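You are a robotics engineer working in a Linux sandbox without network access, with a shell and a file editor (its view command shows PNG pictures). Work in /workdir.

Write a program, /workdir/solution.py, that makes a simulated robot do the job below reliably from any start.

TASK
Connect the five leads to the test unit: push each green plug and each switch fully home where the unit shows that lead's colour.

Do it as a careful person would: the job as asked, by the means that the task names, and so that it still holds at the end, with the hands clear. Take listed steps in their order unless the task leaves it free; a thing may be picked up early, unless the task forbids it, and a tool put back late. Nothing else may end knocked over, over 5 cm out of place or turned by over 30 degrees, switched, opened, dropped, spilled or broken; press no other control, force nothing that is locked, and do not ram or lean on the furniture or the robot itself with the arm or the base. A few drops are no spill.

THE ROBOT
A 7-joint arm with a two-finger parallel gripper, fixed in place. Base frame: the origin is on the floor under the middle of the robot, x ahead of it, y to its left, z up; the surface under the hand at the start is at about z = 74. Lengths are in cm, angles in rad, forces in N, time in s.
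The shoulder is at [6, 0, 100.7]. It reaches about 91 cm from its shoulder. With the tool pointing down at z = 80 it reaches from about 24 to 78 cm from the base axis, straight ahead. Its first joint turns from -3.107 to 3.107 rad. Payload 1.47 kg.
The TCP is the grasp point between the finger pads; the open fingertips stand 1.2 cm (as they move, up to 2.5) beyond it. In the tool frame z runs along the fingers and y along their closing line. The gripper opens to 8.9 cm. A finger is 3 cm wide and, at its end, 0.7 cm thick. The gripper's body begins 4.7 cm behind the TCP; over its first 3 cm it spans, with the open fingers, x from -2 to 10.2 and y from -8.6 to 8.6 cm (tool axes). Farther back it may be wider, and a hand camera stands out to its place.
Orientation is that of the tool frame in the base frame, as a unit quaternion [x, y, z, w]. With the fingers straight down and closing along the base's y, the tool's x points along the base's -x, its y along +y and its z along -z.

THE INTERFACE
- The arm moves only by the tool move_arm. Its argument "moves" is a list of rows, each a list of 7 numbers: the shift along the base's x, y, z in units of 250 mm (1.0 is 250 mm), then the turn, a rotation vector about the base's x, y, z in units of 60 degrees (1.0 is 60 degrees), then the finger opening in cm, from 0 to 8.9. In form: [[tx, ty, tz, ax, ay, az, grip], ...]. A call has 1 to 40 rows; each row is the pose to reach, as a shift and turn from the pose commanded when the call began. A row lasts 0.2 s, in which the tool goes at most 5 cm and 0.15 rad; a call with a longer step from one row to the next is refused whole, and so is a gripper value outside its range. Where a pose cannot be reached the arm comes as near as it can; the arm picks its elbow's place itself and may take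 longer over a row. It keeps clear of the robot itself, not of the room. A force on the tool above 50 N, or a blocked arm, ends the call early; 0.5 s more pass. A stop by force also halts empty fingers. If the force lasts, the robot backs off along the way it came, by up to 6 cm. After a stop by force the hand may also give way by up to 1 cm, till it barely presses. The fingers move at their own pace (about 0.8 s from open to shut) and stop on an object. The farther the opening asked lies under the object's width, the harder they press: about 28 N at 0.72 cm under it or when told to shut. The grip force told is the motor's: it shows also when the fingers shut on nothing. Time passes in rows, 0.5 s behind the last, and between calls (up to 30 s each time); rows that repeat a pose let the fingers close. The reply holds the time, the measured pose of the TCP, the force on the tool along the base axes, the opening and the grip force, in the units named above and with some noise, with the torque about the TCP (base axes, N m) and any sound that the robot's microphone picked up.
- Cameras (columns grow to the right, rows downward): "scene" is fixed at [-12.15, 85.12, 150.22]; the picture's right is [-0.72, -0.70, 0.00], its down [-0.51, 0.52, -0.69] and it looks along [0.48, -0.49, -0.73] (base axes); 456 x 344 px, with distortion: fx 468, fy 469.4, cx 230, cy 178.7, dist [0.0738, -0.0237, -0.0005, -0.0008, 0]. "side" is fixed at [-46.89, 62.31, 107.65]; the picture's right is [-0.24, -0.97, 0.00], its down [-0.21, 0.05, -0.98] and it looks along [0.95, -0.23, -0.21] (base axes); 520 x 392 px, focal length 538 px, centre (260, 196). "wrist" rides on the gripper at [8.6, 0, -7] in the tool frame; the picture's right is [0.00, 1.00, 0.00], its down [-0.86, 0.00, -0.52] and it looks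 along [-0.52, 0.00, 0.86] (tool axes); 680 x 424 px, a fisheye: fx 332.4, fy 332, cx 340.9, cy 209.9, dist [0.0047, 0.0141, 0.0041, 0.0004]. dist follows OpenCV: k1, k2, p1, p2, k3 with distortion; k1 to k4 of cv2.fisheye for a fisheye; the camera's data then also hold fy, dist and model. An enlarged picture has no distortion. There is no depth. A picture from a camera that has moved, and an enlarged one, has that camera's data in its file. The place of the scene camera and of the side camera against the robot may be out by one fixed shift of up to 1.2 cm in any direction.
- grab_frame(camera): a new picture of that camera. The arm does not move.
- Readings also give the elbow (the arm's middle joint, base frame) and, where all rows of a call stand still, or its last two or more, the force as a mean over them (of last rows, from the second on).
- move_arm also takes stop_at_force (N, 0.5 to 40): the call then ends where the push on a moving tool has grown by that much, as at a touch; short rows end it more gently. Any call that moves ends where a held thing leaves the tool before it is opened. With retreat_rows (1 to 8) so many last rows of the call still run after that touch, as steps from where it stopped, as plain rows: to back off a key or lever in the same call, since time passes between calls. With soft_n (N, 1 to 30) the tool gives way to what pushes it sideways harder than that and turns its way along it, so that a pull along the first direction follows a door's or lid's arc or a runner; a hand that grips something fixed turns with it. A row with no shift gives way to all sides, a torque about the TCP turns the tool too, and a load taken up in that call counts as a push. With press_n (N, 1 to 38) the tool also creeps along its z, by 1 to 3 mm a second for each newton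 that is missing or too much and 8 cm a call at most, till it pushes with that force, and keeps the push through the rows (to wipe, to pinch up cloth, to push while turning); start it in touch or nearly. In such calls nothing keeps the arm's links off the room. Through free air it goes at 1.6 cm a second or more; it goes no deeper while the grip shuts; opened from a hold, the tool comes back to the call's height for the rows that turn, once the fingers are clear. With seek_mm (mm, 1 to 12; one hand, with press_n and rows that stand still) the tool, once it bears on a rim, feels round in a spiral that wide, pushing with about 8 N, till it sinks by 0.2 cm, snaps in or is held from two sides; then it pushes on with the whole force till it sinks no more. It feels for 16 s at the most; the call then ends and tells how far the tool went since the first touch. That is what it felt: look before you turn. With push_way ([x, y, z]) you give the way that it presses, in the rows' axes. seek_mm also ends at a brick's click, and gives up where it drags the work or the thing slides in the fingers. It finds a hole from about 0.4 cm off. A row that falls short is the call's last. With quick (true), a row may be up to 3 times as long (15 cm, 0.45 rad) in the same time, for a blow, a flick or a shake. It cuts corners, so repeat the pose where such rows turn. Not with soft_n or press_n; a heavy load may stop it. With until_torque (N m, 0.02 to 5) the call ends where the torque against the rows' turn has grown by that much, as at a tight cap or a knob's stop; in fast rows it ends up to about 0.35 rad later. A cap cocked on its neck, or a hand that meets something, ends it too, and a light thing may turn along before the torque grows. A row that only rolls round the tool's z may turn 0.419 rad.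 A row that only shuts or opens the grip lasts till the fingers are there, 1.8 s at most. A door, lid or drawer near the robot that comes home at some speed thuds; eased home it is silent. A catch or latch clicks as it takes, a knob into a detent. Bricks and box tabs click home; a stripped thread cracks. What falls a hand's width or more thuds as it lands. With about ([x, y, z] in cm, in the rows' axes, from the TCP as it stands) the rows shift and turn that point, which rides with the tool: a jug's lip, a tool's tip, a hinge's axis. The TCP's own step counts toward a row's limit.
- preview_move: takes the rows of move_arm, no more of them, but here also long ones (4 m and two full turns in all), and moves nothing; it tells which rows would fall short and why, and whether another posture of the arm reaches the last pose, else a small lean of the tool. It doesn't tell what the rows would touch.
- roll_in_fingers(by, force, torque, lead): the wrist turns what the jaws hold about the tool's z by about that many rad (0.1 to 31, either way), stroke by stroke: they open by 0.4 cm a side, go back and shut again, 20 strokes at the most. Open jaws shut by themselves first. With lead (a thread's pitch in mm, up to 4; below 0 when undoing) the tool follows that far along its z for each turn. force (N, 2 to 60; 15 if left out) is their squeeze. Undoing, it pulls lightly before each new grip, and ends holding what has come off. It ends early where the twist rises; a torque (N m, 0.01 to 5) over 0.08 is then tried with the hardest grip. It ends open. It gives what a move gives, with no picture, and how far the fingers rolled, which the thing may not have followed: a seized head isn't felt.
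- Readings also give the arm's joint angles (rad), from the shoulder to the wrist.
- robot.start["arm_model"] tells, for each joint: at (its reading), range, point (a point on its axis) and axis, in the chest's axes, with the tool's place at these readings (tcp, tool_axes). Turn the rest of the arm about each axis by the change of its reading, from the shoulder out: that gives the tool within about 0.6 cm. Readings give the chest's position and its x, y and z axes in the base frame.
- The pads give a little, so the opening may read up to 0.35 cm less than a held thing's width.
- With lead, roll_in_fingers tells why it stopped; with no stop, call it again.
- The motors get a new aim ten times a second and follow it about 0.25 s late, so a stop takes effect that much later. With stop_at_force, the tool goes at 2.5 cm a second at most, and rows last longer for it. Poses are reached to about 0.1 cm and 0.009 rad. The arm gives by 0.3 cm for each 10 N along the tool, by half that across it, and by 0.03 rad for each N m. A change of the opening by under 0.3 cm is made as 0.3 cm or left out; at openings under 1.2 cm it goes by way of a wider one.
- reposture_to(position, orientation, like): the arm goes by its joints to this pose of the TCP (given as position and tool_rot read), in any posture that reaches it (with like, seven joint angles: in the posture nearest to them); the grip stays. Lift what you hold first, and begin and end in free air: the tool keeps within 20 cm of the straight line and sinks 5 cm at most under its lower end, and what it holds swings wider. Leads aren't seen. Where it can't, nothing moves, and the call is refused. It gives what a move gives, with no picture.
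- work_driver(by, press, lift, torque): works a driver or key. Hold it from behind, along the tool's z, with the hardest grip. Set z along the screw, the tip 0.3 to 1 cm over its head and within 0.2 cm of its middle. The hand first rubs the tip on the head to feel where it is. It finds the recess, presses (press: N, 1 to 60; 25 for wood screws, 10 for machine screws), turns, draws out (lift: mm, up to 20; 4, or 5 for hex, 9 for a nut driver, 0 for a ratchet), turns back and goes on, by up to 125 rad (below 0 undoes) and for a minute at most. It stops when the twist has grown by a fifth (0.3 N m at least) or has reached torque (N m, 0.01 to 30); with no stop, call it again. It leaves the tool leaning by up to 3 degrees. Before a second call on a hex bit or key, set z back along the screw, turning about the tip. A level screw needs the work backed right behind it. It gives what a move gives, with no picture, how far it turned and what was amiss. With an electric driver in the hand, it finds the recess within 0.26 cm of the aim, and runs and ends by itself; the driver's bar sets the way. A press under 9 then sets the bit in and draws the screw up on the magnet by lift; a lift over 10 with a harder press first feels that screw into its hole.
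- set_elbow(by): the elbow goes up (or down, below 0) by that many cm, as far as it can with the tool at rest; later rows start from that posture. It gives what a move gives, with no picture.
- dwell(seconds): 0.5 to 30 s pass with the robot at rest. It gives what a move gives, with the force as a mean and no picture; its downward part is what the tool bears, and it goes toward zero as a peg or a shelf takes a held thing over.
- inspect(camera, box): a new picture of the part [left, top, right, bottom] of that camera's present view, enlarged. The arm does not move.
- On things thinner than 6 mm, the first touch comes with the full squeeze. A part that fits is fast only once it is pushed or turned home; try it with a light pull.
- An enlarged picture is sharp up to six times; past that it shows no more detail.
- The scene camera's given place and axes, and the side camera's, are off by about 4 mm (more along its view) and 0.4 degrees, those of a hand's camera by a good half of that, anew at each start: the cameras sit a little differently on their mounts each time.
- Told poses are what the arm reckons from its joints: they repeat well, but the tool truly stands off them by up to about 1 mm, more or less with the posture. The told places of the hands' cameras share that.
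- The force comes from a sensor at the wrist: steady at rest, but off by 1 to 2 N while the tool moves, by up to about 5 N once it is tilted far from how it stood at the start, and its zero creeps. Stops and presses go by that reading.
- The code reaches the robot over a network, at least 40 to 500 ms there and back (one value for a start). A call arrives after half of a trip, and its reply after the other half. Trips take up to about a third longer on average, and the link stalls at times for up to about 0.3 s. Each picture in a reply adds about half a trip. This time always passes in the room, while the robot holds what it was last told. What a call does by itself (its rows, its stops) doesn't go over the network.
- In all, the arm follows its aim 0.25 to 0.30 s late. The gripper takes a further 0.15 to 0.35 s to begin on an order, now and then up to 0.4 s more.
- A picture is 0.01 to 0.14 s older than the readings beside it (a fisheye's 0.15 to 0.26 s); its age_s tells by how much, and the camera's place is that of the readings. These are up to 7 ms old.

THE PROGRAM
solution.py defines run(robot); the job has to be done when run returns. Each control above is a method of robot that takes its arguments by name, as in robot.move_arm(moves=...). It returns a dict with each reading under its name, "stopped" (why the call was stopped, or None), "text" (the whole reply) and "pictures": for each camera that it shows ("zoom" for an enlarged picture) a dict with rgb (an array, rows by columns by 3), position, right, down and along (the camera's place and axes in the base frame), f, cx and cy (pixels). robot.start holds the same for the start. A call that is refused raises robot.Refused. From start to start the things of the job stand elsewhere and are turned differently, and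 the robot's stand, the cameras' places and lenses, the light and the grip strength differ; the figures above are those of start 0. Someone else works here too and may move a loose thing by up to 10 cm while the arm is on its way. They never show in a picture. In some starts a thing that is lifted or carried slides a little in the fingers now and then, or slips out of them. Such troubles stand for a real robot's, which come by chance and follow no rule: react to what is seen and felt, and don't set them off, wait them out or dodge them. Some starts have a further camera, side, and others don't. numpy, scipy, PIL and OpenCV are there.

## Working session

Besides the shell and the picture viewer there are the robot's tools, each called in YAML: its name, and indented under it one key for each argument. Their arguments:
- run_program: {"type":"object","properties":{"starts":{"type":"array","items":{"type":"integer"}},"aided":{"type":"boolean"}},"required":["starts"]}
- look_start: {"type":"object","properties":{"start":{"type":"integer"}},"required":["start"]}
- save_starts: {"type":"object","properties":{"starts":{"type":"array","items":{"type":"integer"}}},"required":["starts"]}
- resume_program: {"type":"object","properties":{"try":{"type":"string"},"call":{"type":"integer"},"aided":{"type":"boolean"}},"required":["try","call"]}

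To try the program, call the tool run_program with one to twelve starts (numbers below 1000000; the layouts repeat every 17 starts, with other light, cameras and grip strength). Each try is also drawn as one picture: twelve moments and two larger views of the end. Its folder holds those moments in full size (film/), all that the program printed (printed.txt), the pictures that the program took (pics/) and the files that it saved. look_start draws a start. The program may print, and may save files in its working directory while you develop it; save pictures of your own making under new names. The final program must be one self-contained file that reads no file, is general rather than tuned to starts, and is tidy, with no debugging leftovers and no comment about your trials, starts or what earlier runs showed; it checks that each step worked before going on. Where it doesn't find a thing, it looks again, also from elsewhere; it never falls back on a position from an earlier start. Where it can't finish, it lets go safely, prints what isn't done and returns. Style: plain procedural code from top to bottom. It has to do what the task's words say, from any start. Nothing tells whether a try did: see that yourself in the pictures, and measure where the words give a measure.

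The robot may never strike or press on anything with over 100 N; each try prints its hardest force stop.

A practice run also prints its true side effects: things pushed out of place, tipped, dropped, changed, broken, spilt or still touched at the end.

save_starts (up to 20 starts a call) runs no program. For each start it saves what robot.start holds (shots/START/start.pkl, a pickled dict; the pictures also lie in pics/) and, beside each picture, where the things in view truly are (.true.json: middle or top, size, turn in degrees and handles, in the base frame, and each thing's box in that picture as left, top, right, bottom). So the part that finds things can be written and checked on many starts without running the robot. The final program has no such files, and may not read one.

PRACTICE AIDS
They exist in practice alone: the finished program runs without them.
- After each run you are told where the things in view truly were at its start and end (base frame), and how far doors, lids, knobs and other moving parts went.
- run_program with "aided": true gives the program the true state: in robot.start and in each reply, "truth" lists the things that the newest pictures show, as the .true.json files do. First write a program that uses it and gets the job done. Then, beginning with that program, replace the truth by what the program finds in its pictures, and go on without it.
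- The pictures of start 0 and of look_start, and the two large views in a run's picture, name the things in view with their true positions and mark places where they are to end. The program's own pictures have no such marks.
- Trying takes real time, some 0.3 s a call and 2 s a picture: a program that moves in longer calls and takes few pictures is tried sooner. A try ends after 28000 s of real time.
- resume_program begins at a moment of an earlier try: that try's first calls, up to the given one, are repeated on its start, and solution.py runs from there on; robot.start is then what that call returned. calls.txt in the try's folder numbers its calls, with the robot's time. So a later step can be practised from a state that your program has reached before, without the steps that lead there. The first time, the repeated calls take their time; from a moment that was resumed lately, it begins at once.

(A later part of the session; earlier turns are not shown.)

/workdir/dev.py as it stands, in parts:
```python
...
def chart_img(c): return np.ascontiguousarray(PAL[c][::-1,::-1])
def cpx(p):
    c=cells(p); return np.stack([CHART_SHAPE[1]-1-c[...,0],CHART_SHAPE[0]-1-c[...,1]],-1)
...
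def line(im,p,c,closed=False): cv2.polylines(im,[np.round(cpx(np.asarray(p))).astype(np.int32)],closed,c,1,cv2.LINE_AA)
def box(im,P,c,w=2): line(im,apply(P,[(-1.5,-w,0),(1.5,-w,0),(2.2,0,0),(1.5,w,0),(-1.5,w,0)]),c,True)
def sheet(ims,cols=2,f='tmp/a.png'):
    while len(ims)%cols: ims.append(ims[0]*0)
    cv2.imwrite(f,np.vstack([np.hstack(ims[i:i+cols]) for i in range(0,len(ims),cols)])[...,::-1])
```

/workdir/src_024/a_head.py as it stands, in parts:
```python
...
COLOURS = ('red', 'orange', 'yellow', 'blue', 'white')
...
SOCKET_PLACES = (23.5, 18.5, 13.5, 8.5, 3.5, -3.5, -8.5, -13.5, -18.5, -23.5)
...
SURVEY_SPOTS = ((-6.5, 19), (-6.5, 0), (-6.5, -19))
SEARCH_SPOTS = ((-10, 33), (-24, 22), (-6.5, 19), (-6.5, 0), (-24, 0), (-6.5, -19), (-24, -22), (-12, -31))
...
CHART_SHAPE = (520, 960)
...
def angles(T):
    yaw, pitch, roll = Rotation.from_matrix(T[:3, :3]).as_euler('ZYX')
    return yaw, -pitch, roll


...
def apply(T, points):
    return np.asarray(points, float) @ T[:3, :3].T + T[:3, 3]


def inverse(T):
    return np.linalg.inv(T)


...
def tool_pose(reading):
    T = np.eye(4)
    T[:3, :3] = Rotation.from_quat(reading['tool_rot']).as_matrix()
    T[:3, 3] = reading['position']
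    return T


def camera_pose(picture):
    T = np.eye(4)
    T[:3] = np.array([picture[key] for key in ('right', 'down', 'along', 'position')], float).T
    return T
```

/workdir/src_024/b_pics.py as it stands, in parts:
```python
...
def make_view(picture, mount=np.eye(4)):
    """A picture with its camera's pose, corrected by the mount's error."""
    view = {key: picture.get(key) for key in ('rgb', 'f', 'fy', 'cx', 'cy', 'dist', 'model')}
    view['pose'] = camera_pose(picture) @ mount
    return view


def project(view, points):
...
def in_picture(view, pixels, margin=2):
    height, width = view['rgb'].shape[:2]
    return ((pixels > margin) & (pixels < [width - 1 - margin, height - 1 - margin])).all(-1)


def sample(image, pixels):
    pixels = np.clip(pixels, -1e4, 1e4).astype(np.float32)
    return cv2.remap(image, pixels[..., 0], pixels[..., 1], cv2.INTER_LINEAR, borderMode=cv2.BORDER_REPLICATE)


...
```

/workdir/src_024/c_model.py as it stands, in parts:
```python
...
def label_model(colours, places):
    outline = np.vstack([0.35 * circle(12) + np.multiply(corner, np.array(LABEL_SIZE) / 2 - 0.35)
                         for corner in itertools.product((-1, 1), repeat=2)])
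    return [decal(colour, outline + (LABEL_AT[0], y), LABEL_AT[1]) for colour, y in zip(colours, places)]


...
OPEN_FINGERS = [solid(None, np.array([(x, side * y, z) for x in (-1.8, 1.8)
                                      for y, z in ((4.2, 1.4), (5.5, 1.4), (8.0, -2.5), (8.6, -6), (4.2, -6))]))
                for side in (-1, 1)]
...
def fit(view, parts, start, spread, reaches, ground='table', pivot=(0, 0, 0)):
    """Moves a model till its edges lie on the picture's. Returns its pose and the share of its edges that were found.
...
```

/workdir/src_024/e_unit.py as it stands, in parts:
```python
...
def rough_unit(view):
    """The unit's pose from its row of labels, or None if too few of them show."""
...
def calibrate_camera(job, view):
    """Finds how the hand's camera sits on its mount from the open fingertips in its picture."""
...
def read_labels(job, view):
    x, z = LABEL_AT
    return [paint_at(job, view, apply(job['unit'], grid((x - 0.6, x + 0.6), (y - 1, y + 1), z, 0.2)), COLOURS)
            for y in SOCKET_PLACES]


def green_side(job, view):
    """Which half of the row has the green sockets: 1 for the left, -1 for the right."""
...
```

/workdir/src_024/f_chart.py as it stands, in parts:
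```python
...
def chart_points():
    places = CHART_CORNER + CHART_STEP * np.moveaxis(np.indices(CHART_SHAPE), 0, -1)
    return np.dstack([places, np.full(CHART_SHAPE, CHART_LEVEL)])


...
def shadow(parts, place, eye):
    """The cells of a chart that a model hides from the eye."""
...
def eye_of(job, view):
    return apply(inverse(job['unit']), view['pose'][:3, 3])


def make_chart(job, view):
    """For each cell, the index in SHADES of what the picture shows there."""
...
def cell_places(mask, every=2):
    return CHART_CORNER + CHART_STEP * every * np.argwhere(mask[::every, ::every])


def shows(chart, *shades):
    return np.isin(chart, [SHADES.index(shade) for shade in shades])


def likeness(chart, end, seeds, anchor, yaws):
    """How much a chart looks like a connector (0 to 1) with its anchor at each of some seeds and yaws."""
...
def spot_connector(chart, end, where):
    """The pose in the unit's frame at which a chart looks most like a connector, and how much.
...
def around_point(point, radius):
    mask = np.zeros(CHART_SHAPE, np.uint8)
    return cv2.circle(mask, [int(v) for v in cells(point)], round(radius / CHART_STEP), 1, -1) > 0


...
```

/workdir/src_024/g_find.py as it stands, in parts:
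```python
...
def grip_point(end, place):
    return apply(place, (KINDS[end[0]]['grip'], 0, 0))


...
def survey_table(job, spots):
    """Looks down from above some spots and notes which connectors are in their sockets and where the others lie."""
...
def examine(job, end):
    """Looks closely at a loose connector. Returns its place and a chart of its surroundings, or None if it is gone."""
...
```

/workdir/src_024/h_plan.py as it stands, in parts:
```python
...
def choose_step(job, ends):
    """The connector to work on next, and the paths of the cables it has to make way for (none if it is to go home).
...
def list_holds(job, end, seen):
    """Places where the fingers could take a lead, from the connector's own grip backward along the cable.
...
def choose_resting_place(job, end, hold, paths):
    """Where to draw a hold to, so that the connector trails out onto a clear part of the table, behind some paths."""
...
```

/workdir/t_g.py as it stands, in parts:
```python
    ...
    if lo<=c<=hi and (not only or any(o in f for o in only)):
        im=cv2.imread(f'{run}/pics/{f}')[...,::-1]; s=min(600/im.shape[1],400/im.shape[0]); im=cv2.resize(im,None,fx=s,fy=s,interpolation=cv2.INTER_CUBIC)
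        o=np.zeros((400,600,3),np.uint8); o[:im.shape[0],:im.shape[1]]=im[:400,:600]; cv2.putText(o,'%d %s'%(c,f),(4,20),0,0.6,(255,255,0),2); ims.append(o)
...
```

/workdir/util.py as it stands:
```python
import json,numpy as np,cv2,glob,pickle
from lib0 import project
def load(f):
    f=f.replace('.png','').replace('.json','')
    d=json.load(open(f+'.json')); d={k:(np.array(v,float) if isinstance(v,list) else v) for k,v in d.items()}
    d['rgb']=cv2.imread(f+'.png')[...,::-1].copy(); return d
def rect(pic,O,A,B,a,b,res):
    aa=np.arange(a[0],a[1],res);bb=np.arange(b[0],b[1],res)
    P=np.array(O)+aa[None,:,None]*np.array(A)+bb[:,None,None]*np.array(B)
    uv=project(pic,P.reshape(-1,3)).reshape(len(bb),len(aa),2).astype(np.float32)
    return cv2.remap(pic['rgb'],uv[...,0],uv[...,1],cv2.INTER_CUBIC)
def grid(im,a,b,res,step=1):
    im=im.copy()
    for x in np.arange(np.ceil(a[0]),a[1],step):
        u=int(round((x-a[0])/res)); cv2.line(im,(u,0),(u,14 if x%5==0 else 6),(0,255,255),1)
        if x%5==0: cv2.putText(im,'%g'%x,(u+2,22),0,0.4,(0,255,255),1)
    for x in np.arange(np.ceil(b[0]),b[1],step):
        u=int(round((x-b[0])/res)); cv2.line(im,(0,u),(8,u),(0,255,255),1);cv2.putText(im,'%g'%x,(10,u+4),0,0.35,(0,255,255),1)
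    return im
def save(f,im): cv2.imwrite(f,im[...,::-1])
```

View /workdir/tmp/a.png

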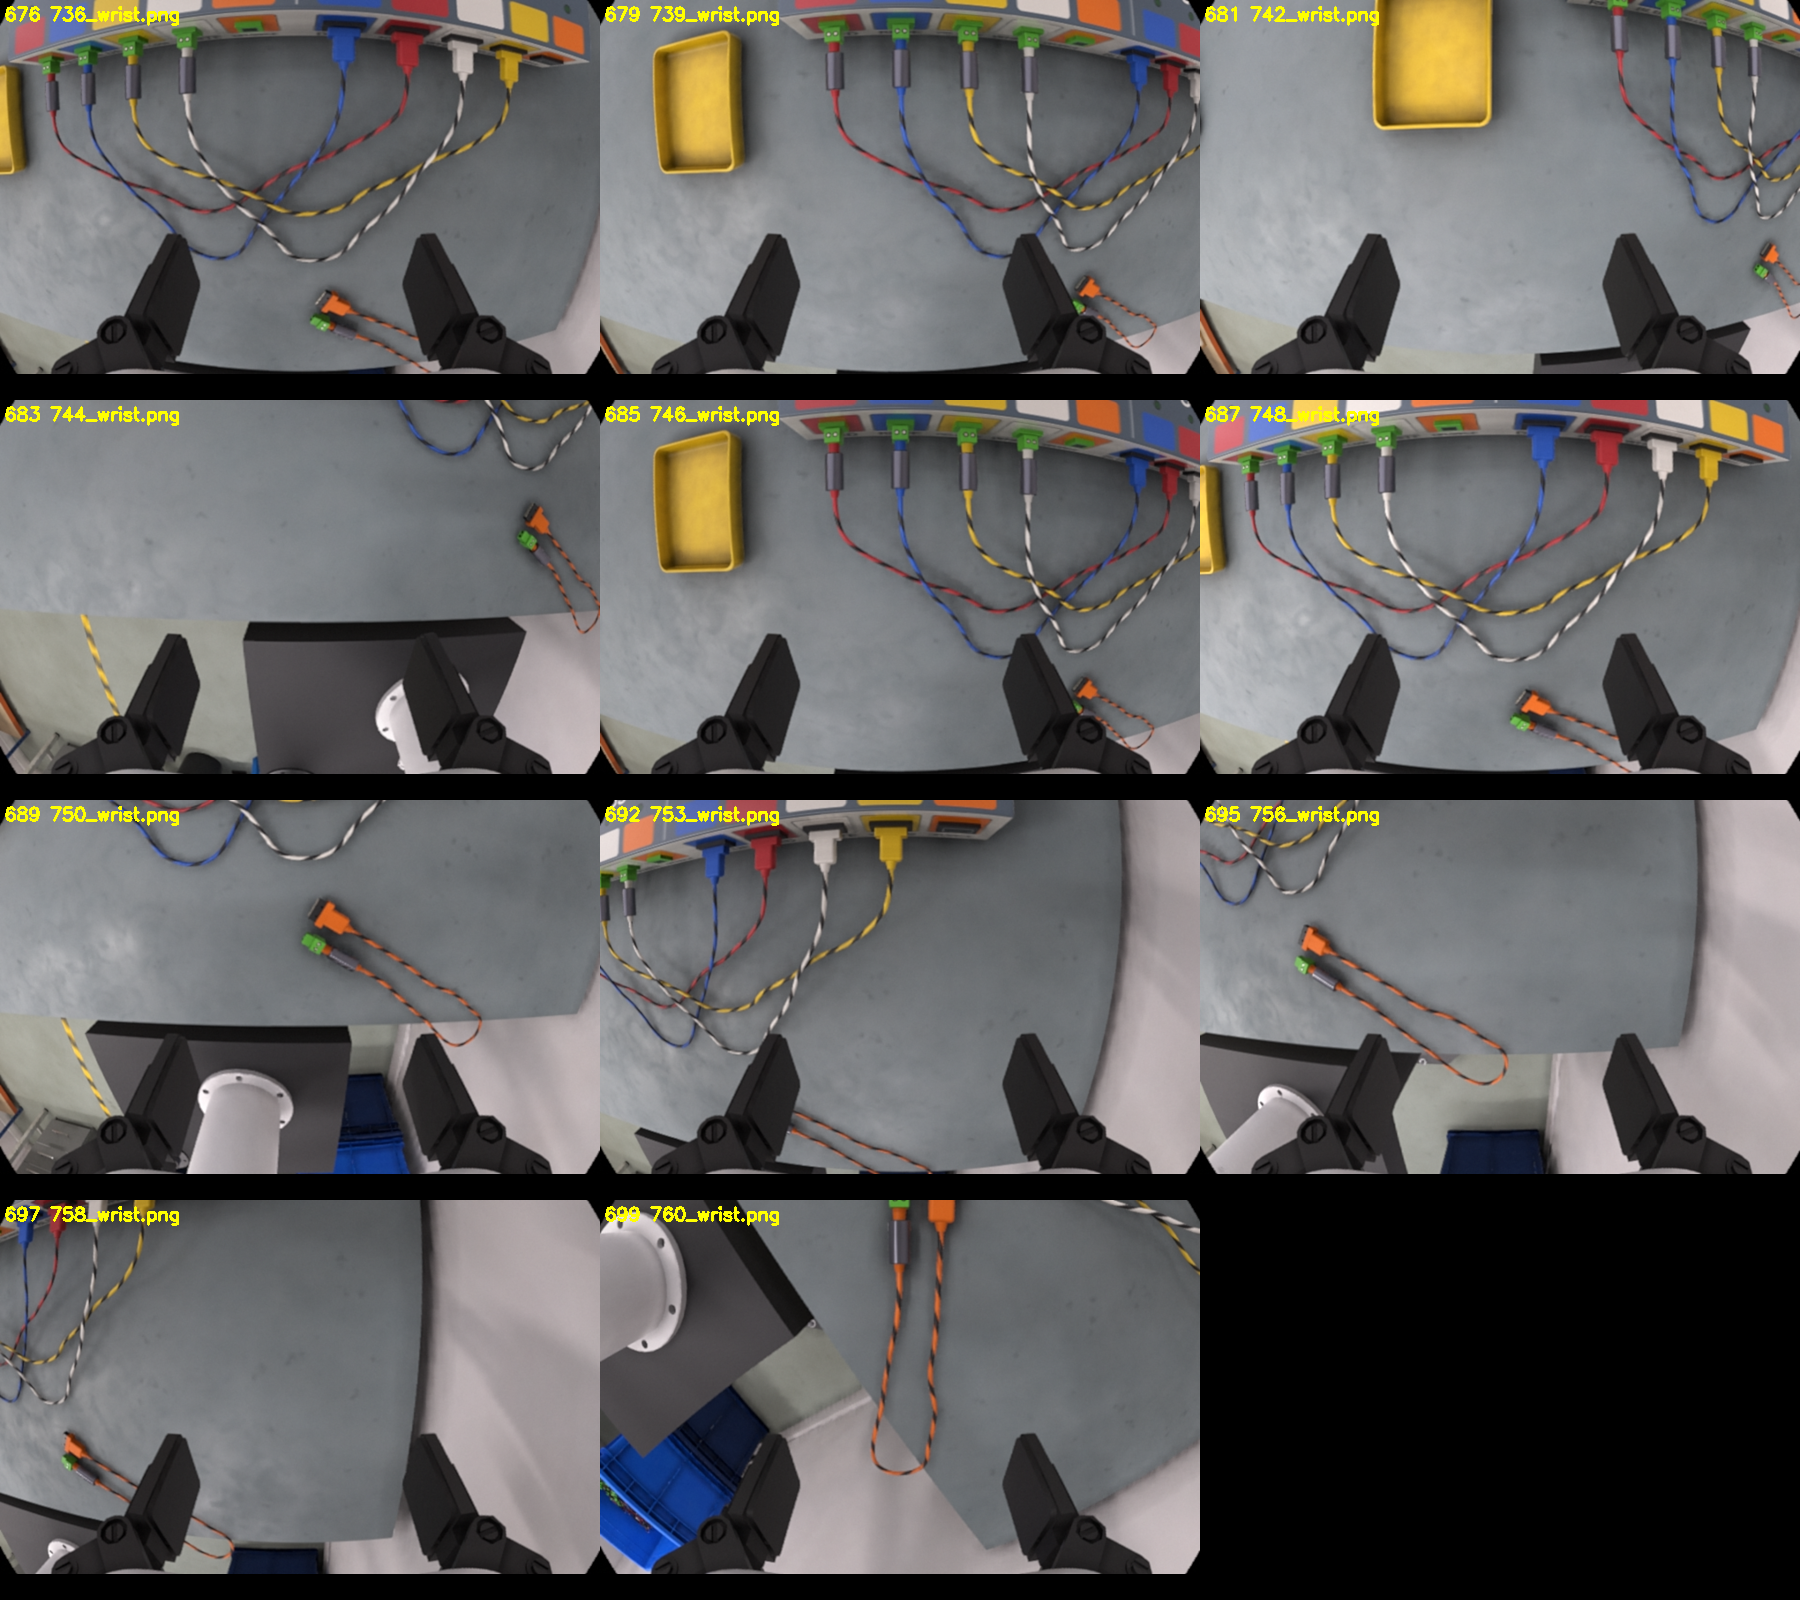

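```bash
cd /workdir; cat dev.py; cat t_s.py; cat runs/024_start81/pics/750_wrist.json; ls runs/024_start81/pics | sed -n 1,16p
```

```text
import pickle,sys,time,glob,os
from util import load,save
import numpy as np
for f in os.environ.get('PARTS','a_head b_pics c_model d_arm e_unit f_chart g_find h_plan i_act x_dev').split(): exec(open(f'/workdir/src/{f}.py').read())
np.set_printoptions(precision=3,suppress=True,linewidth=200)
def debug(*a): print(*a)
def overlay(v,parts,place,ground='table',im=None,col=(255,0,255),scale=1):
    im=v['rgb'].copy() if im is None else im
    P,_,_=visible_edges(parts,apply(inverse(place),v['pose'][:3,3]),ground,0.05)
    for u,w in project(v,apply(place,P)): cv2.circle(im,(int(((u+.5)*scale-.5)*8),int(((w+.5)*scale-.5)*8)),7,col,-1,cv2.LINE_AA,3)
    return im
def start_job(run):
    import json
    n=int(run.split('start')[-1].strip('/'))
    v=make_view(load(run+'/pics/000_wrist'))
    return v

PAL=np.array([(255,0,0),(255,130,0),(255,255,0),(0,80,255),(255,255,255),(0,255,0),(0,0,0),(110,110,110),(60,40,60),(255,0,255)],np.uint8)
def chart_img(c): return np.ascontiguousarray(PAL[c][::-1,::-1])
def cpx(p):
    c=cells(p); return np.stack([CHART_SHAPE[1]-1-c[...,0],CHART_SHAPE[0]-1-c[...,1]],-1)
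def fake_job(run):
    import json
    unit,sockets,out=pickle.load(open(run+'/out.pkl','rb'))
    s=pickle.load(open('shots/%d/start.pkl'%(int(run.split('start')[-1])%17),'rb'))
    job={'unit':unit,'sockets':sockets,'camera':inverse(tool_pose(s))@camera_pose(s['pictures']['wrist']),'mount':np.eye(4),'yaw':angles(unit)[0],'table':unit[2,3]-4}
    return job,out
def true_pose(t, kind, yaw0):
    yaw = math.radians(t['yaw'] + 90)
    if math.cos(yaw - yaw0) < 0: yaw += math.pi
    return pose(t['centre'], yaw) @ pose((3.05 if kind == 'plug' else 2.0, 0, 0))
def load_run(run):
    job,out=pickle.load(open(run+'/out.pkl','rb'))
    calls=[int(l.split()[0]) for l in open(run+'/calls.txt') if l.split()[-1] in('grab_frame','inspect')]
    files=sorted([f for f in os.listdir(run+'/pics') if f.endswith('.png') and not f.startswith('000')],key=lambda f:int(f.split('_')[0]))
    assert len(calls)==len(files),(len(calls),len(files))
    fm=dict(zip(calls,files))
    def fill(v):
        if 'rgb' not in v: v['name']=fm[int(v['file'].split('_')[0])]; v['rgb']=np.ascontiguousarray(cv2.imread(f"{run}/pics/{v['name']}")[...,::-1])
    for o in out:
        if o[0]=='survey': [fill(v) for v in o[2]]
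        if o[0]=='close': fill(o[3]); fill(o[4])
    job.update({k:collections.Counter() for k in ('tries','shifts','snags')}); job['false leads']={}
    return job,out
def merged(job,views):
    eyes=np.array([eye_of(job,v) for v in views]); charts=[make_chart(job,v) for v in views]
    d=[np.linalg.norm(chart_points()-e,axis=-1)+1000*shows(c,'unseen') for c,e in zip(charts,eyes)]
    return np.choose(np.argmin(d,0),charts)
def set_state(job,o):
    job.update(loose=dict(o[3]),depths=dict(o[4]),chart=merged(job,o[2]),shoulder=np.array([6,0,100.7]),snapped=set(o[4]))
    job.setdefault('hooked',set()); job['failed holds']=collections.defaultdict(list)
    job['cables']={e:cable_of(job,job['chart'],e,P,44) for e,P in job['loose'].items()}
def line(im,p,c,closed=False): cv2.polylines(im,[np.round(cpx(np.asarray(p))).astype(np.int32)],closed,c,1,cv2.LINE_AA)
def box(im,P,c,w=2): line(im,apply(P,[(-1.5,-w,0),(1.5,-w,0),(2.2,0,0),(1.5,w,0),(-1.5,w,0)]),c,True)
def sheet(ims,cols=2,f='tmp/a.png'):
    while len(ims)%cols: ims.append(ims[0]*0)
    cv2.imwrite(f,np.vstack([np.hstack(ims[i:i+cols]) for i in range(0,len(ims),cols)])[...,::-1])
exec(open('dev.py').read())
# compares old loose lists with the present spotting on saved surveys
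for run in sys.argv[1:]:
    job,out=load_run(run)
    for o in out:
        if o[0]!='survey': continue
        views=o[2]; eyes=[eye_of(job,v) for v in views]; t=time.time(); sc={}; loose={}
        for v,eye in zip(views,eyes):
            chart=make_chart(job,v); distance=np.linalg.norm(chart_points()-eye,axis=-1)+1000*shows(chart,'unseen'); where=distance<42
            for end in o[4]: where&=~grown(shadow(connector_model(*end),home_place(job,end),eye),0.3)
            for end in set(job['sockets'])-set(o[4]):
                place,score=spot_connector(chart,end,where)
                if score>0.55 and (score:=score-0.01*read_chart(distance,place[:3,3]))>sc.get(end,0): sc[end],loose[end]=score,place
        d=[(tag(e),e in o[3] and grip_point(e,o[3][e])[:2].round(),e in loose and grip_point(e,loose[e])[:2].round()) for e in set(loose)|set(o[3]) if e not in loose or e not in o[3] or np.linalg.norm(loose[e][:2,3]-o[3][e][:2,3])>1]
        if d or o[1]==1: print(run[5:],o[1],d,round(time.time()-t,1))
{"position": [35.95, -7.48, 100.11], "right": [-0.0005, -1.0, 0.0002], "down": [-0.8997, 0.0005, 0.4365], "along": [-0.4365, -0.0, -0.8997], "f": 332.4, "cx": 340.9, "cy": 209.9, "fy": 332.0, "dist": [0.0047, 0.0141, 0.0041, 0.0004], "model": "fisheye", "age_s": 0.212}000_scene.json
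000_scene.png
000_side.json
000_side.png
000_wrist.json
000_wrist.png
005_wrist.json
005_wrist.png
006_wrist.json
006_wrist.png
009_wrist.json
009_wrist.png
011_wrist.json
011_wrist.png
015_wrist.json
015_wrist.png
```

```bash
cd /workdir; cat util.py; cat >> dev.py <<'EOF'
def clean_run(run):
    """job (unit, mount, sockets) and call->view for a run of the clean program"""
    calls=[int(l.split()[0]) for l in open(run+'/calls.txt') if l.split()[-1] in('grab_frame','inspect')]
    files=sorted([f for f in os.listdir(run+'/pics') if f.endswith('.png') and not f.startswith('000')],key=lambda f:int(f.split('_')[0]))
    fm=dict(zip(calls,files))
    s=pickle.load(open('shots/%d/start.pkl'%(int(run.split('start')[-1])%17),'rb'))
    job={'camera':inverse(tool_pose(s))@camera_pose(s['pictures']['wrist']),'mount':np.eye(4),'reading':{'gripper_width':8.87}}
    pic=lambda c: load(run+'/pics/'+fm[c][:-4])
    ok=calibrate_camera(job,make_view(pic(calls[0])))
    view=make_view(pic(calls[1]),job['mount']); job['unit']=rough_unit(view)
    colours=read_labels(job,view); labels=label_model(colours,SOCKET_PLACES)
    job['unit'],share=fit(view,labels,job['unit'],(1,1,1,1e-4,1e-4,0.05),(0.8,0.6,0.4,0.3,0.2,0.2),'top')
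    side=green_side(job,view)
    job.update(sockets={('plug' if y*side>0 else 'switch',c):y for c,y in zip(colours,SOCKET_PLACES)},labels=labels,table=job['unit'][2,3]-4,yaw=angles(job['unit'])[0])
    return job,(lambda c: make_view(pic(c),job['mount'])),fm
EOF
cat > t_p.py <<'EOF'
exec(open('dev.py').read())
run=sys.argv[1]; job,V,fm=clean_run(run); end=('plug',sys.argv[2]); cx,cy=float(sys.argv[3]),float(sys.argv[4])
ims=[]
for c in map(int,sys.argv[5:]):
    v=V(c); chart=make_chart(job,v); where=around_point(np.array([cx,cy]),9)
    place,score=spot_connector(chart,end,where)
    seeds=cell_places((cv2.blur(shows(chart,'green').astype(np.float32),(9,9))>0.55)&where); yaws=np.arange(48)*2*np.pi/48
    print(c,score,None if place is None else (place[:2,3],math.degrees(angles(place)[0])),len(seeds),{o:round(float(likeness(chart,('plug',o),seeds,-0.9,yaws).max()),2) for o in COLOURS} if len(seeds) else '')
    top=sample(v['rgb'],project(v,apply(job['unit'],chart_points())))[::-1,::-1]; u,w=cpx(np.array([cx,cy])).astype(int)
    ims+=[cv2.resize(np.ascontiguousarray(i[w-60:w+60,u-70:u+70]),None,fx=3,fy=3,interpolation=k) for i,k in((top,cv2.INTER_CUBIC),(chart_img(chart),0))]
sheet(ims,4)
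EOF
python3 t_p.py runs/024_start81 orange -24 -7 676 687 689 695
```

```text
import json,numpy as np,cv2,glob,pickle
from lib0 import project
def load(f):
    f=f.replace('.png','').replace('.json','')
    d=json.load(open(f+'.json')); d={k:(np.array(v,float) if isinstance(v,list) else v) for k,v in d.items()}
    d['rgb']=cv2.imread(f+'.png')[...,::-1].copy(); return d
def rect(pic,O,A,B,a,b,res):
    aa=np.arange(a[0],a[1],res);bb=np.arange(b[0],b[1],res)
    P=np.array(O)+aa[None,:,None]*np.array(A)+bb[:,None,None]*np.array(B)
    uv=project(pic,P.reshape(-1,3)).reshape(len(bb),len(aa),2).astype(np.float32)
    return cv2.remap(pic['rgb'],uv[...,0],uv[...,1],cv2.INTER_CUBIC)
def grid(im,a,b,res,step=1):
    im=im.copy()
    for x in np.arange(np.ceil(a[0]),a[1],step):
        u=int(round((x-a[0])/res)); cv2.line(im,(u,0),(u,14 if x%5==0 else 6),(0,255,255),1)
        if x%5==0: cv2.putText(im,'%g'%x,(u+2,22),0,0.4,(0,255,255),1)
    for x in np.arange(np.ceil(b[0]),b[1],step):
        u=int(round((x-b[0])/res)); cv2.line(im,(0,u),(8,u),(0,255,255),1);cv2.putText(im,'%g'%x,(10,u+4),0,0.35,(0,255,255),1)
    return im
def save(f,im): cv2.imwrite(f,im[...,::-1])
676 0.0 None 0 
687 0.0 None 0 
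689 1.0 (array([-27.75 ,  -1.621]), 59.99999999999999) 64 {'red': 0.41, 'orange': 1.0, 'yellow': 0.48, 'blue': 0.36, 'white': 0.39}
695 1.0 (array([-27.55 ,  -1.421]), 59.99999999999999) 65 {'red': 0.44, 'orange': 1.0, 'yellow': 0.52, 'blue': 0.36, 'white': 0.52}
```

View /workdir/tmp/a.png

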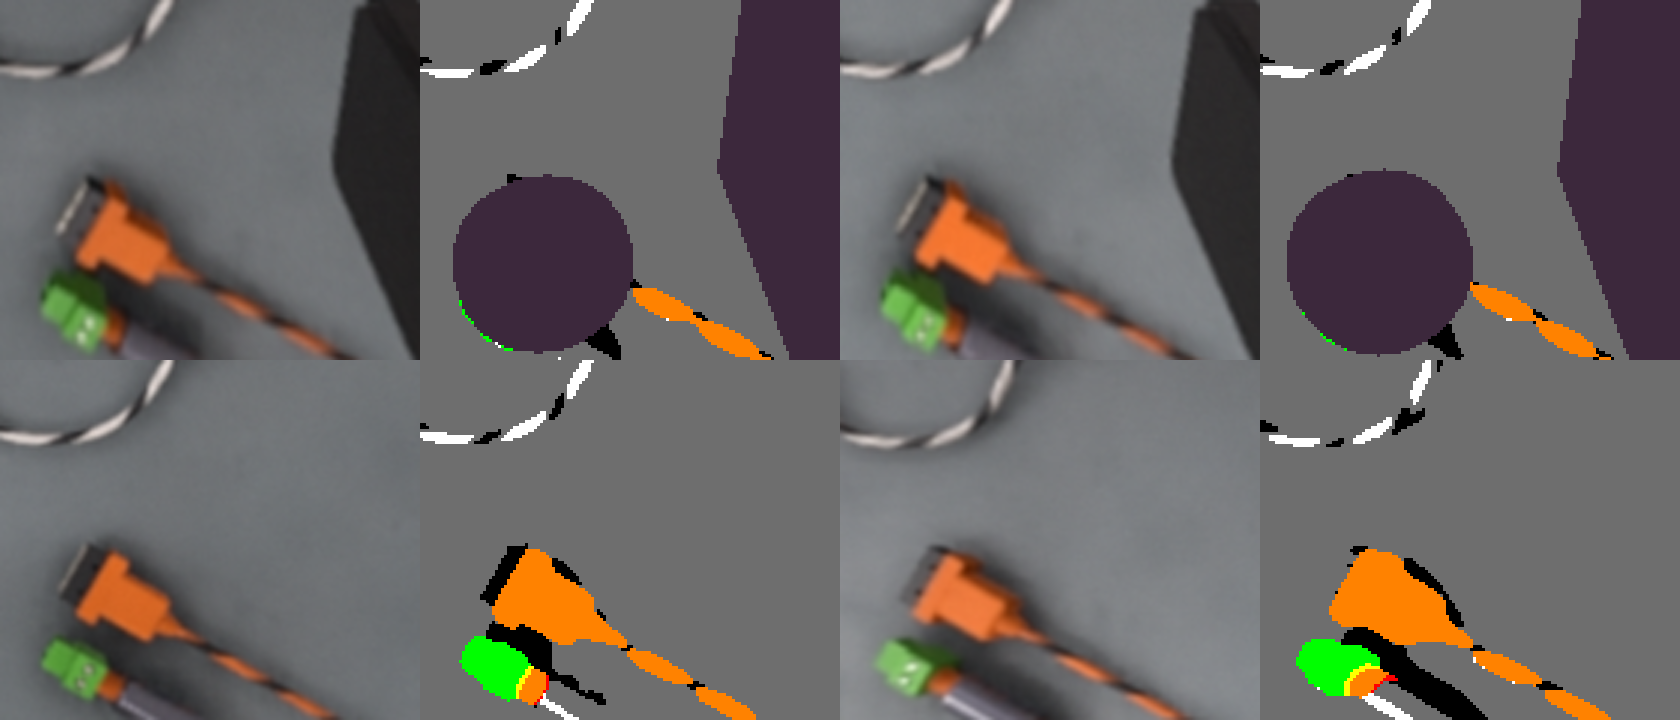

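```bash
cd /workdir; cat > t_z.py <<'EOF'
exec(open('dev.py').read())
# all enlarged pictures of some clean runs, small
for n,run in enumerate(sys.argv[1:]):
    calls=[int(l.split()[0]) for l in open(run+'/calls.txt') if l.split()[-1] in('grab_frame','inspect')]
    files=sorted([f for f in os.listdir(run+'/pics') if f.endswith('.png') and not f.startswith('000')],key=lambda f:int(f.split('_')[0]))
    ims=[];g=0
    for c,f in zip(calls,files):
        if 'zoom' not in f: g+=1; continue
        im=cv2.resize(cv2.imread(f'{run}/pics/{f}')[...,::-1],(170,170),interpolation=cv2.INTER_AREA); cv2.putText(im,'%d (%d)'%(c,g),(3,15),0,0.5,(255,255,0),1); ims.append(im); g=0
    sheet(ims,10,f'tmp/z{n}.png')
cv2.imwrite('tmp/a.png',np.vstack([np.pad(cv2.imread(f'tmp/z{n}.png'),((0,12),(0,0),(0,0)),constant_values=255) for n in range(len(sys.argv)-1)]))
EOF
python3 t_z.py runs/024_start85 runs/024_start89 runs/024_start78
```

```text
(no output)
```

View /workdir/tmp/a.png

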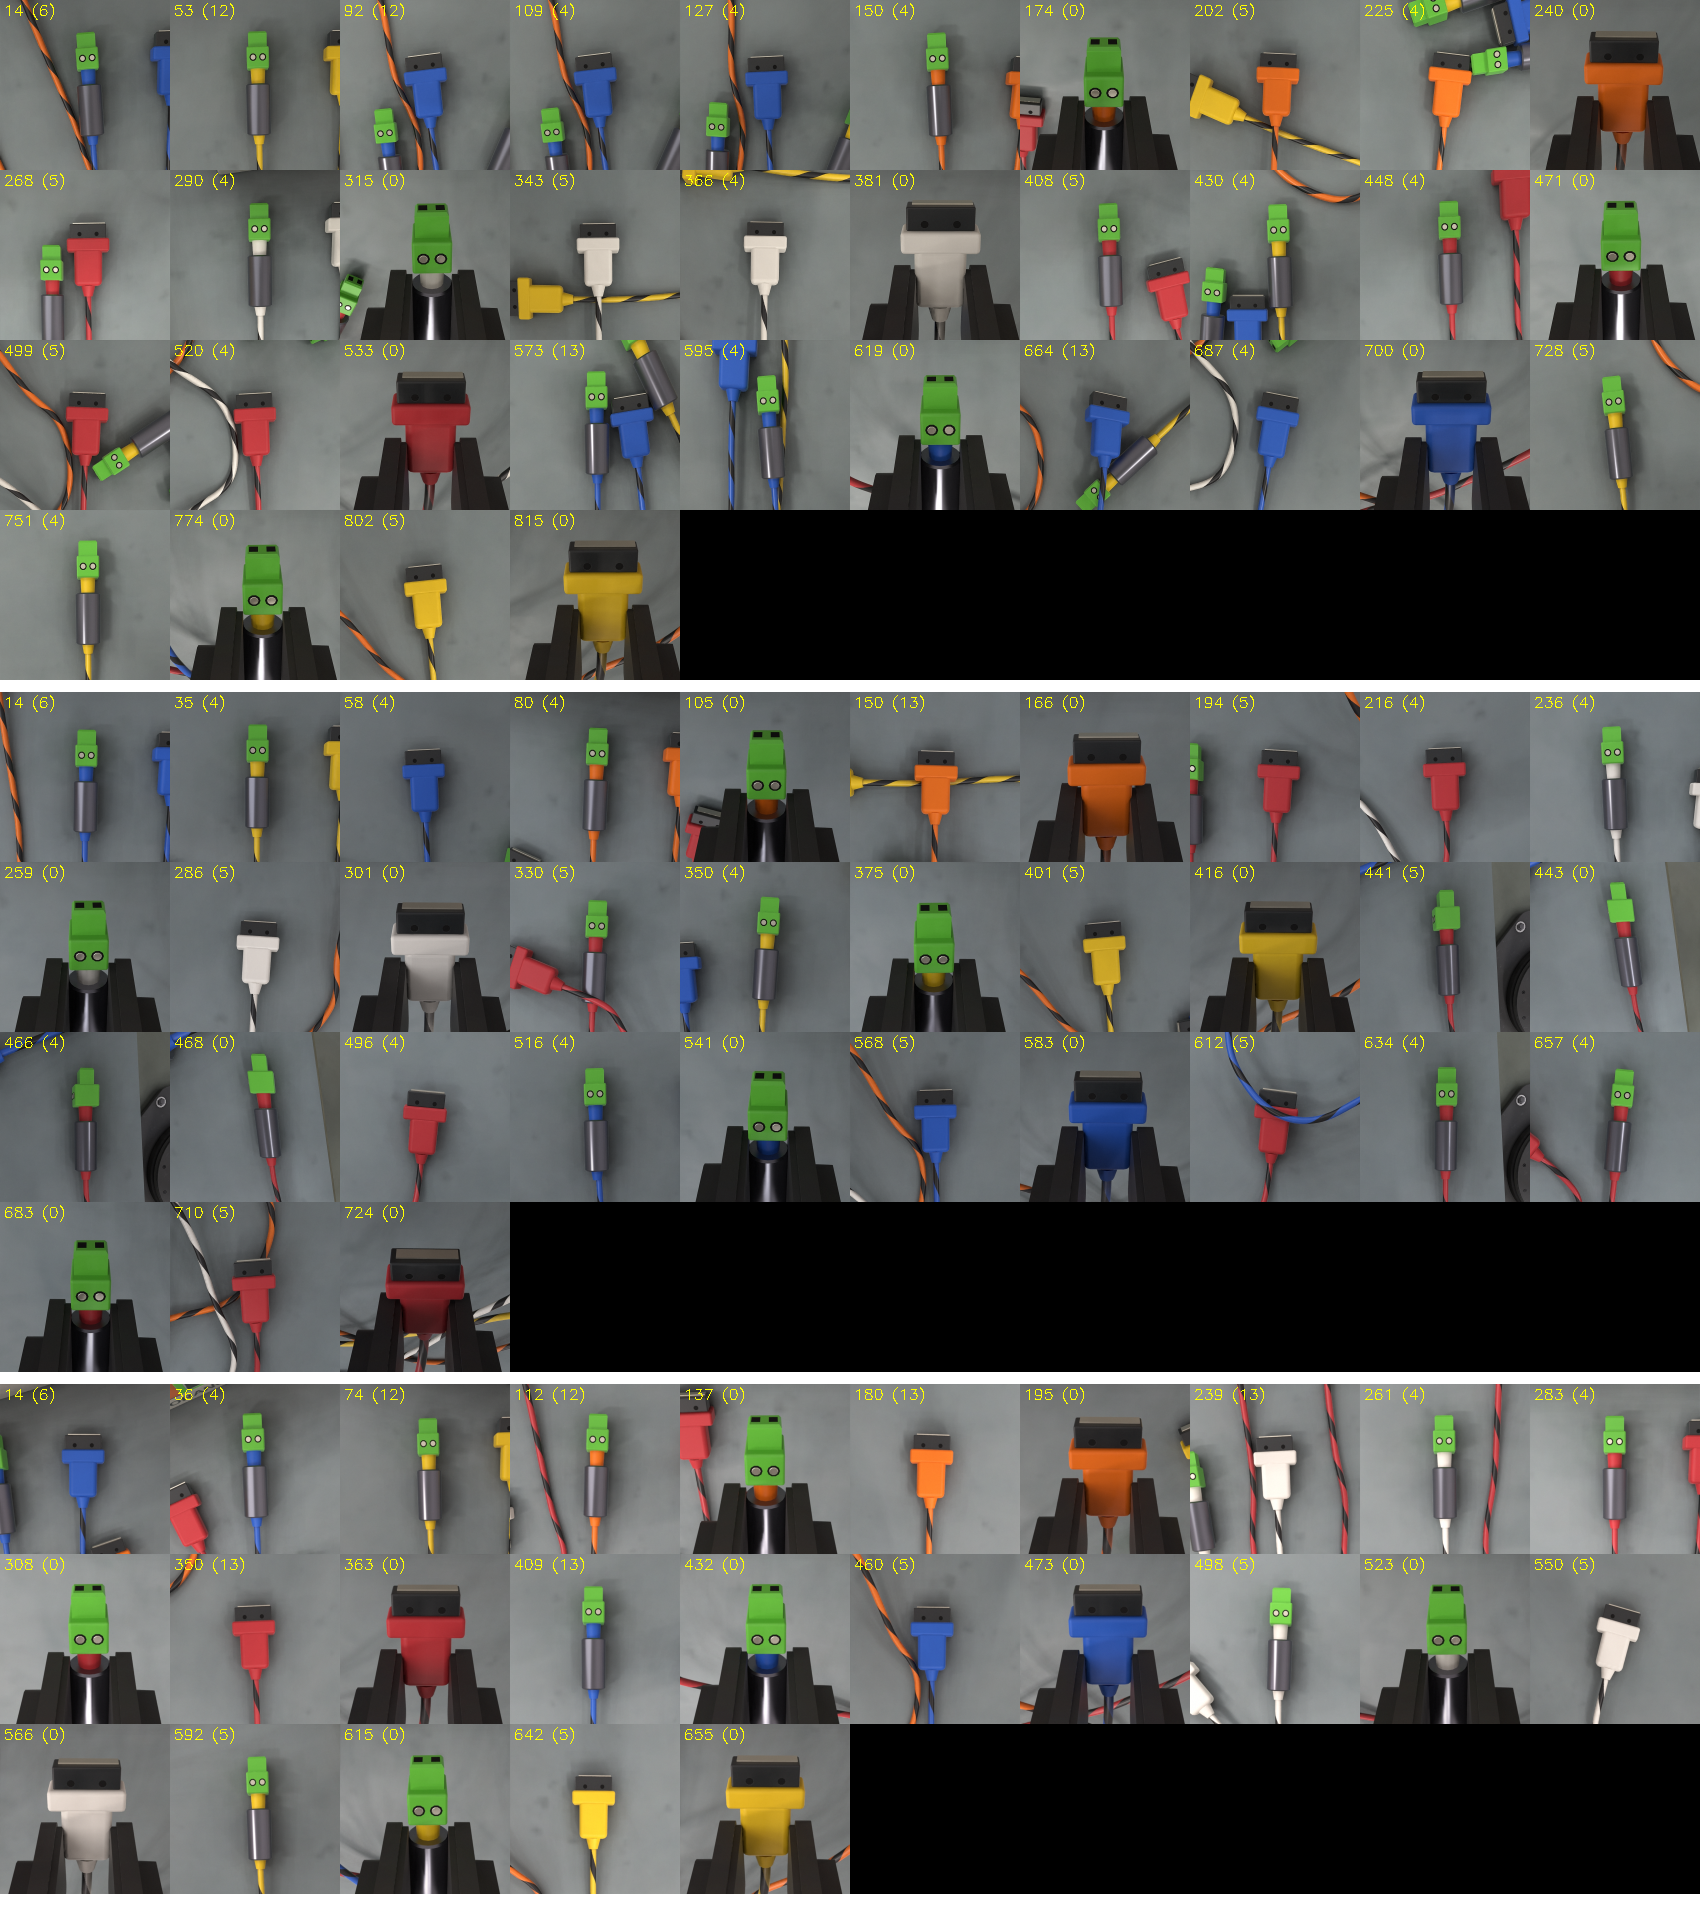

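```bash
cd /workdir; cat > t_o.py <<'EOF'
exec(open('dev.py').read())
# top views (unit frame) merged from the wide pictures between pairs of calls
run=sys.argv[1]; job,V,fm=clean_run(run); ims=[]
for a in sys.argv[2:]:
    lo,hi=map(int,a.split('-')); views=[V(c) for c in fm if lo<=c<=hi and 'wrist' in fm[c]]
    tops=np.array([sample(v['rgb'],project(v,apply(job['unit'],chart_points()))) for v in views])
    d=[]
    for v in views:
        eye=eye_of(job,v); tool=inverse(job['unit'])@v['pose']@inverse(job['camera']@job['mount'])
        seen=in_picture(v,project(v,apply(job['unit'],chart_points())))&~shadow(OPEN_FINGERS,tool,eye)
        d.append(np.linalg.norm(chart_points()-eye,axis=-1)+1000*~seen)
    k=np.argmin(d,0); im=np.take_along_axis(tops,k[None,...,None],0)[0][::-1,::-1][40:500,100:860].copy(); cv2.putText(im,a,(4,20),0,0.6,(255,255,0),2); ims.append(im)
sheet(ims,2)
EOF
python3 t_o.py runs/024_start89 188-192 210-214 230-234 324-328 344-348 395-399 435-439 510-514
```

```text
(no output)
```

View /workdir/tmp/a.png

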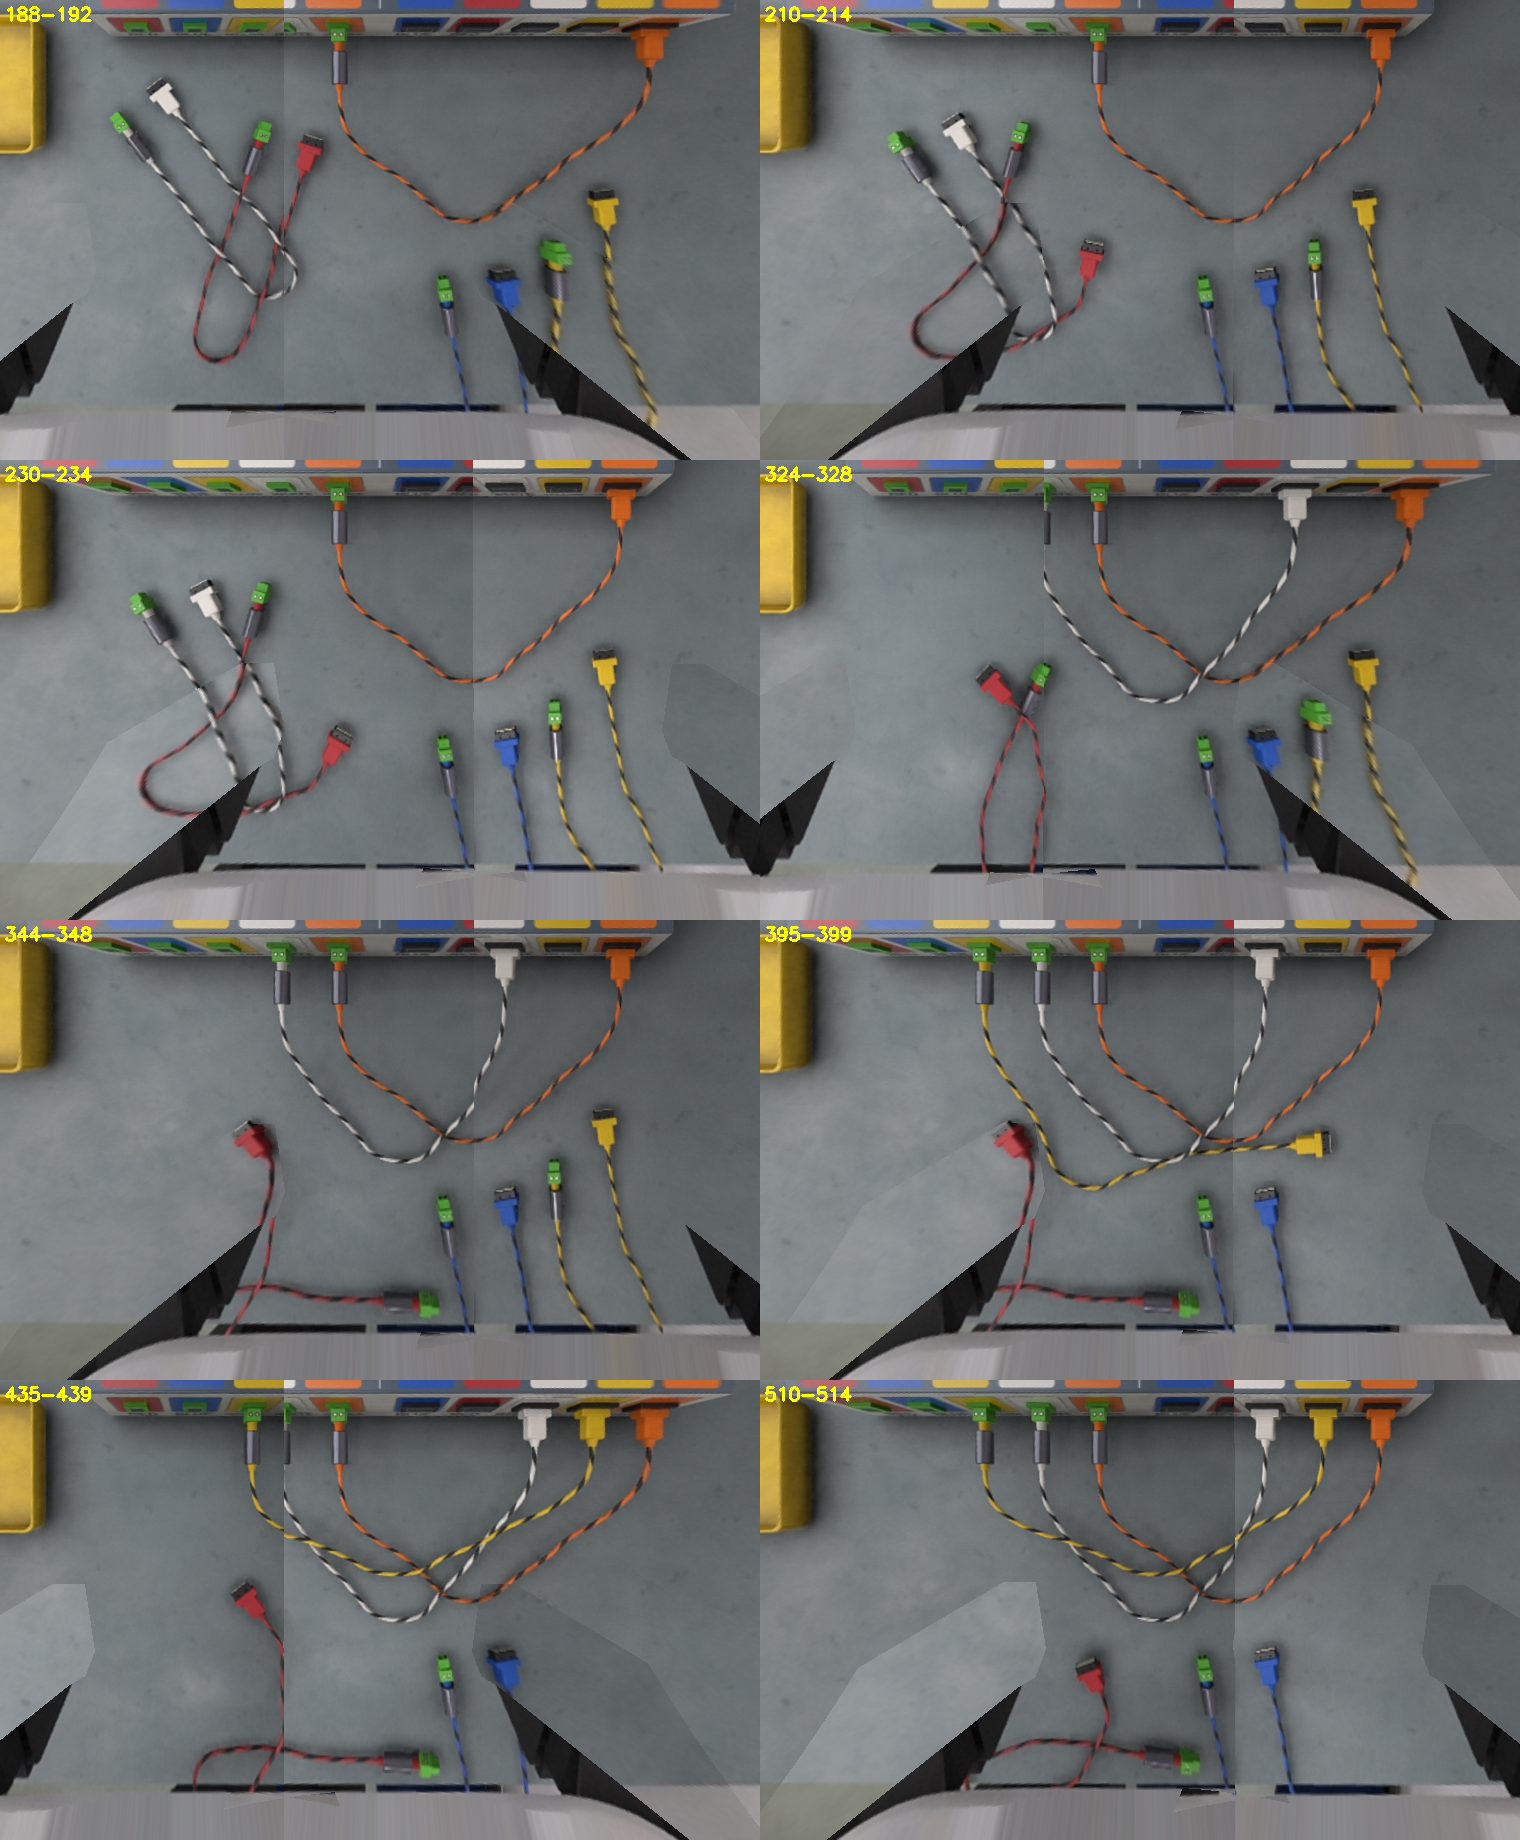

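```bash
cd /workdir; sed -n 322,346p runs/024_start89/calls.txt | awk '{printf "%s:%s:%s ", $1,$2,substr($4,1,4)}'; echo; cat > t_q.py <<'EOF'
exec(open('dev.py').read())
# replays the planning of one step of a clean run: t_q.py RUN first_call
run=sys.argv[1]; job,V,fm=clean_run(run); queue=[c for c in fm if c>=int(sys.argv[2])]; used=[]
job.update({'shoulder':np.array([6,0,100.7]),'centre':0.0,'snapped':set(),'failed holds':collections.defaultdict(list),'looked in vain':collections.defaultdict(lambda:np.zeros(CHART_SHAPE,bool)),'tries':collections.Counter(),'shifts':collections.Counter(),'snags':collections.Counter()})
def look(job,at=None,size=0): used.append(V(queue.pop(0))); return used[-1]
def view_from(*a): pass
def here(job): return np.eye(4)
def dev_survey(job,views,scores): print('in',[tag(e) for e in job['depths']],' '.join('%s(%.0f %.0f %.0f° %.2f)' % (tag(e), *grip_point(e, P)[:2], math.degrees(angles(P)[0]), scores[e]) for e, P in job['loose'].items()))
def dev_close(job,end,view,close,place,score,share): print(tag(end),score,share,grip_point(end,place),np.degrees(angles(place)))
survey_table(job,SURVEY_SPOTS)
if len(job['depths'])+len(job['loose'])<10: survey_table(job,SEARCH_SPOTS)
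end,paths=choose_step(job,list(job['loose'])); seen=examine(job,end); job['loose'][end]=seen['place']
holds=list_holds(job,end,seen); print([(round(h['behind'],1),round(h['clutter'],2),round(h['cost'],2)) for h in holds])
hold=min(holds,key=lambda h:h['cost']); goal=choose_resting_place(job,end,hold,paths)
print('hold',hold['behind'],hold['pose'][:2,3],math.degrees(angles(hold['pose'])[0]),'goal',goal[:2,3],math.degrees(angles(goal)[0]))
v=used[-2]; im=np.ascontiguousarray(sample(v['rgb'],project(v,apply(job['unit'],chart_points())))[::-1,::-1]); line(im,job['dev'][2],(255,0,255)); box(im,hold['pose'],(0,255,255),1.2); box(im,goal,(255,255,0),1.2)
for p in paths: line(im,p,(0,255,0))
sheet([im],1)
EOF
python3 t_q.py runs/024_start89 324
```

```text
322:665.4:move 323:665.6:grab 324:668.0:move 325:668.2:grab 326:670.6:move 327:670.9:grab 328:675.7:move 329:676.0:grab 330:676.5:insp 331:678.6:move 332:680.0:move 333:683.1:move 334:684.2:move 335:685.3:move 336:686.5:move 337:688.7:move 338:691.0:move 339:694.1:move 340:695.6:move 341:696.5:move 342:698.6:move 343:698.8:grab 344:701.2:move 345:701.5:grab 346:703.9:move 
in ['Op', 'Ws', 'Os'] Bp(-28 -7 7° 0.71) Ys(-19 -23 7° 0.63) Rp(-20 11 -22° 0.80) Rs(-20 13 38° 0.72) Yp(-24 -18 -8° 0.44) Bs(-27 -13 7° 0.65)
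in ['Ws', 'Os'] Rp(-20 11 -22° 0.80) Rs(-19 12 38° 0.72) Bp(-27 -7 7° 0.77) Ys(-19 -23 7° 0.77) Yp(-24 -18 7° 0.78) Bs(-27 -13 7° 0.80) Wp(-8 16 -60° 0.45)Traceback (most recent call last):
  File "/workdir/t_q.py", line 12, in <module>
    end,paths=choose_step(job,list(job['loose'])); seen=examine(job,end); job['loose'][end]=seen['place']
                                                                                            ~~~~^^^^^^^^^
TypeError: 'NoneType' object is not subscriptable
```

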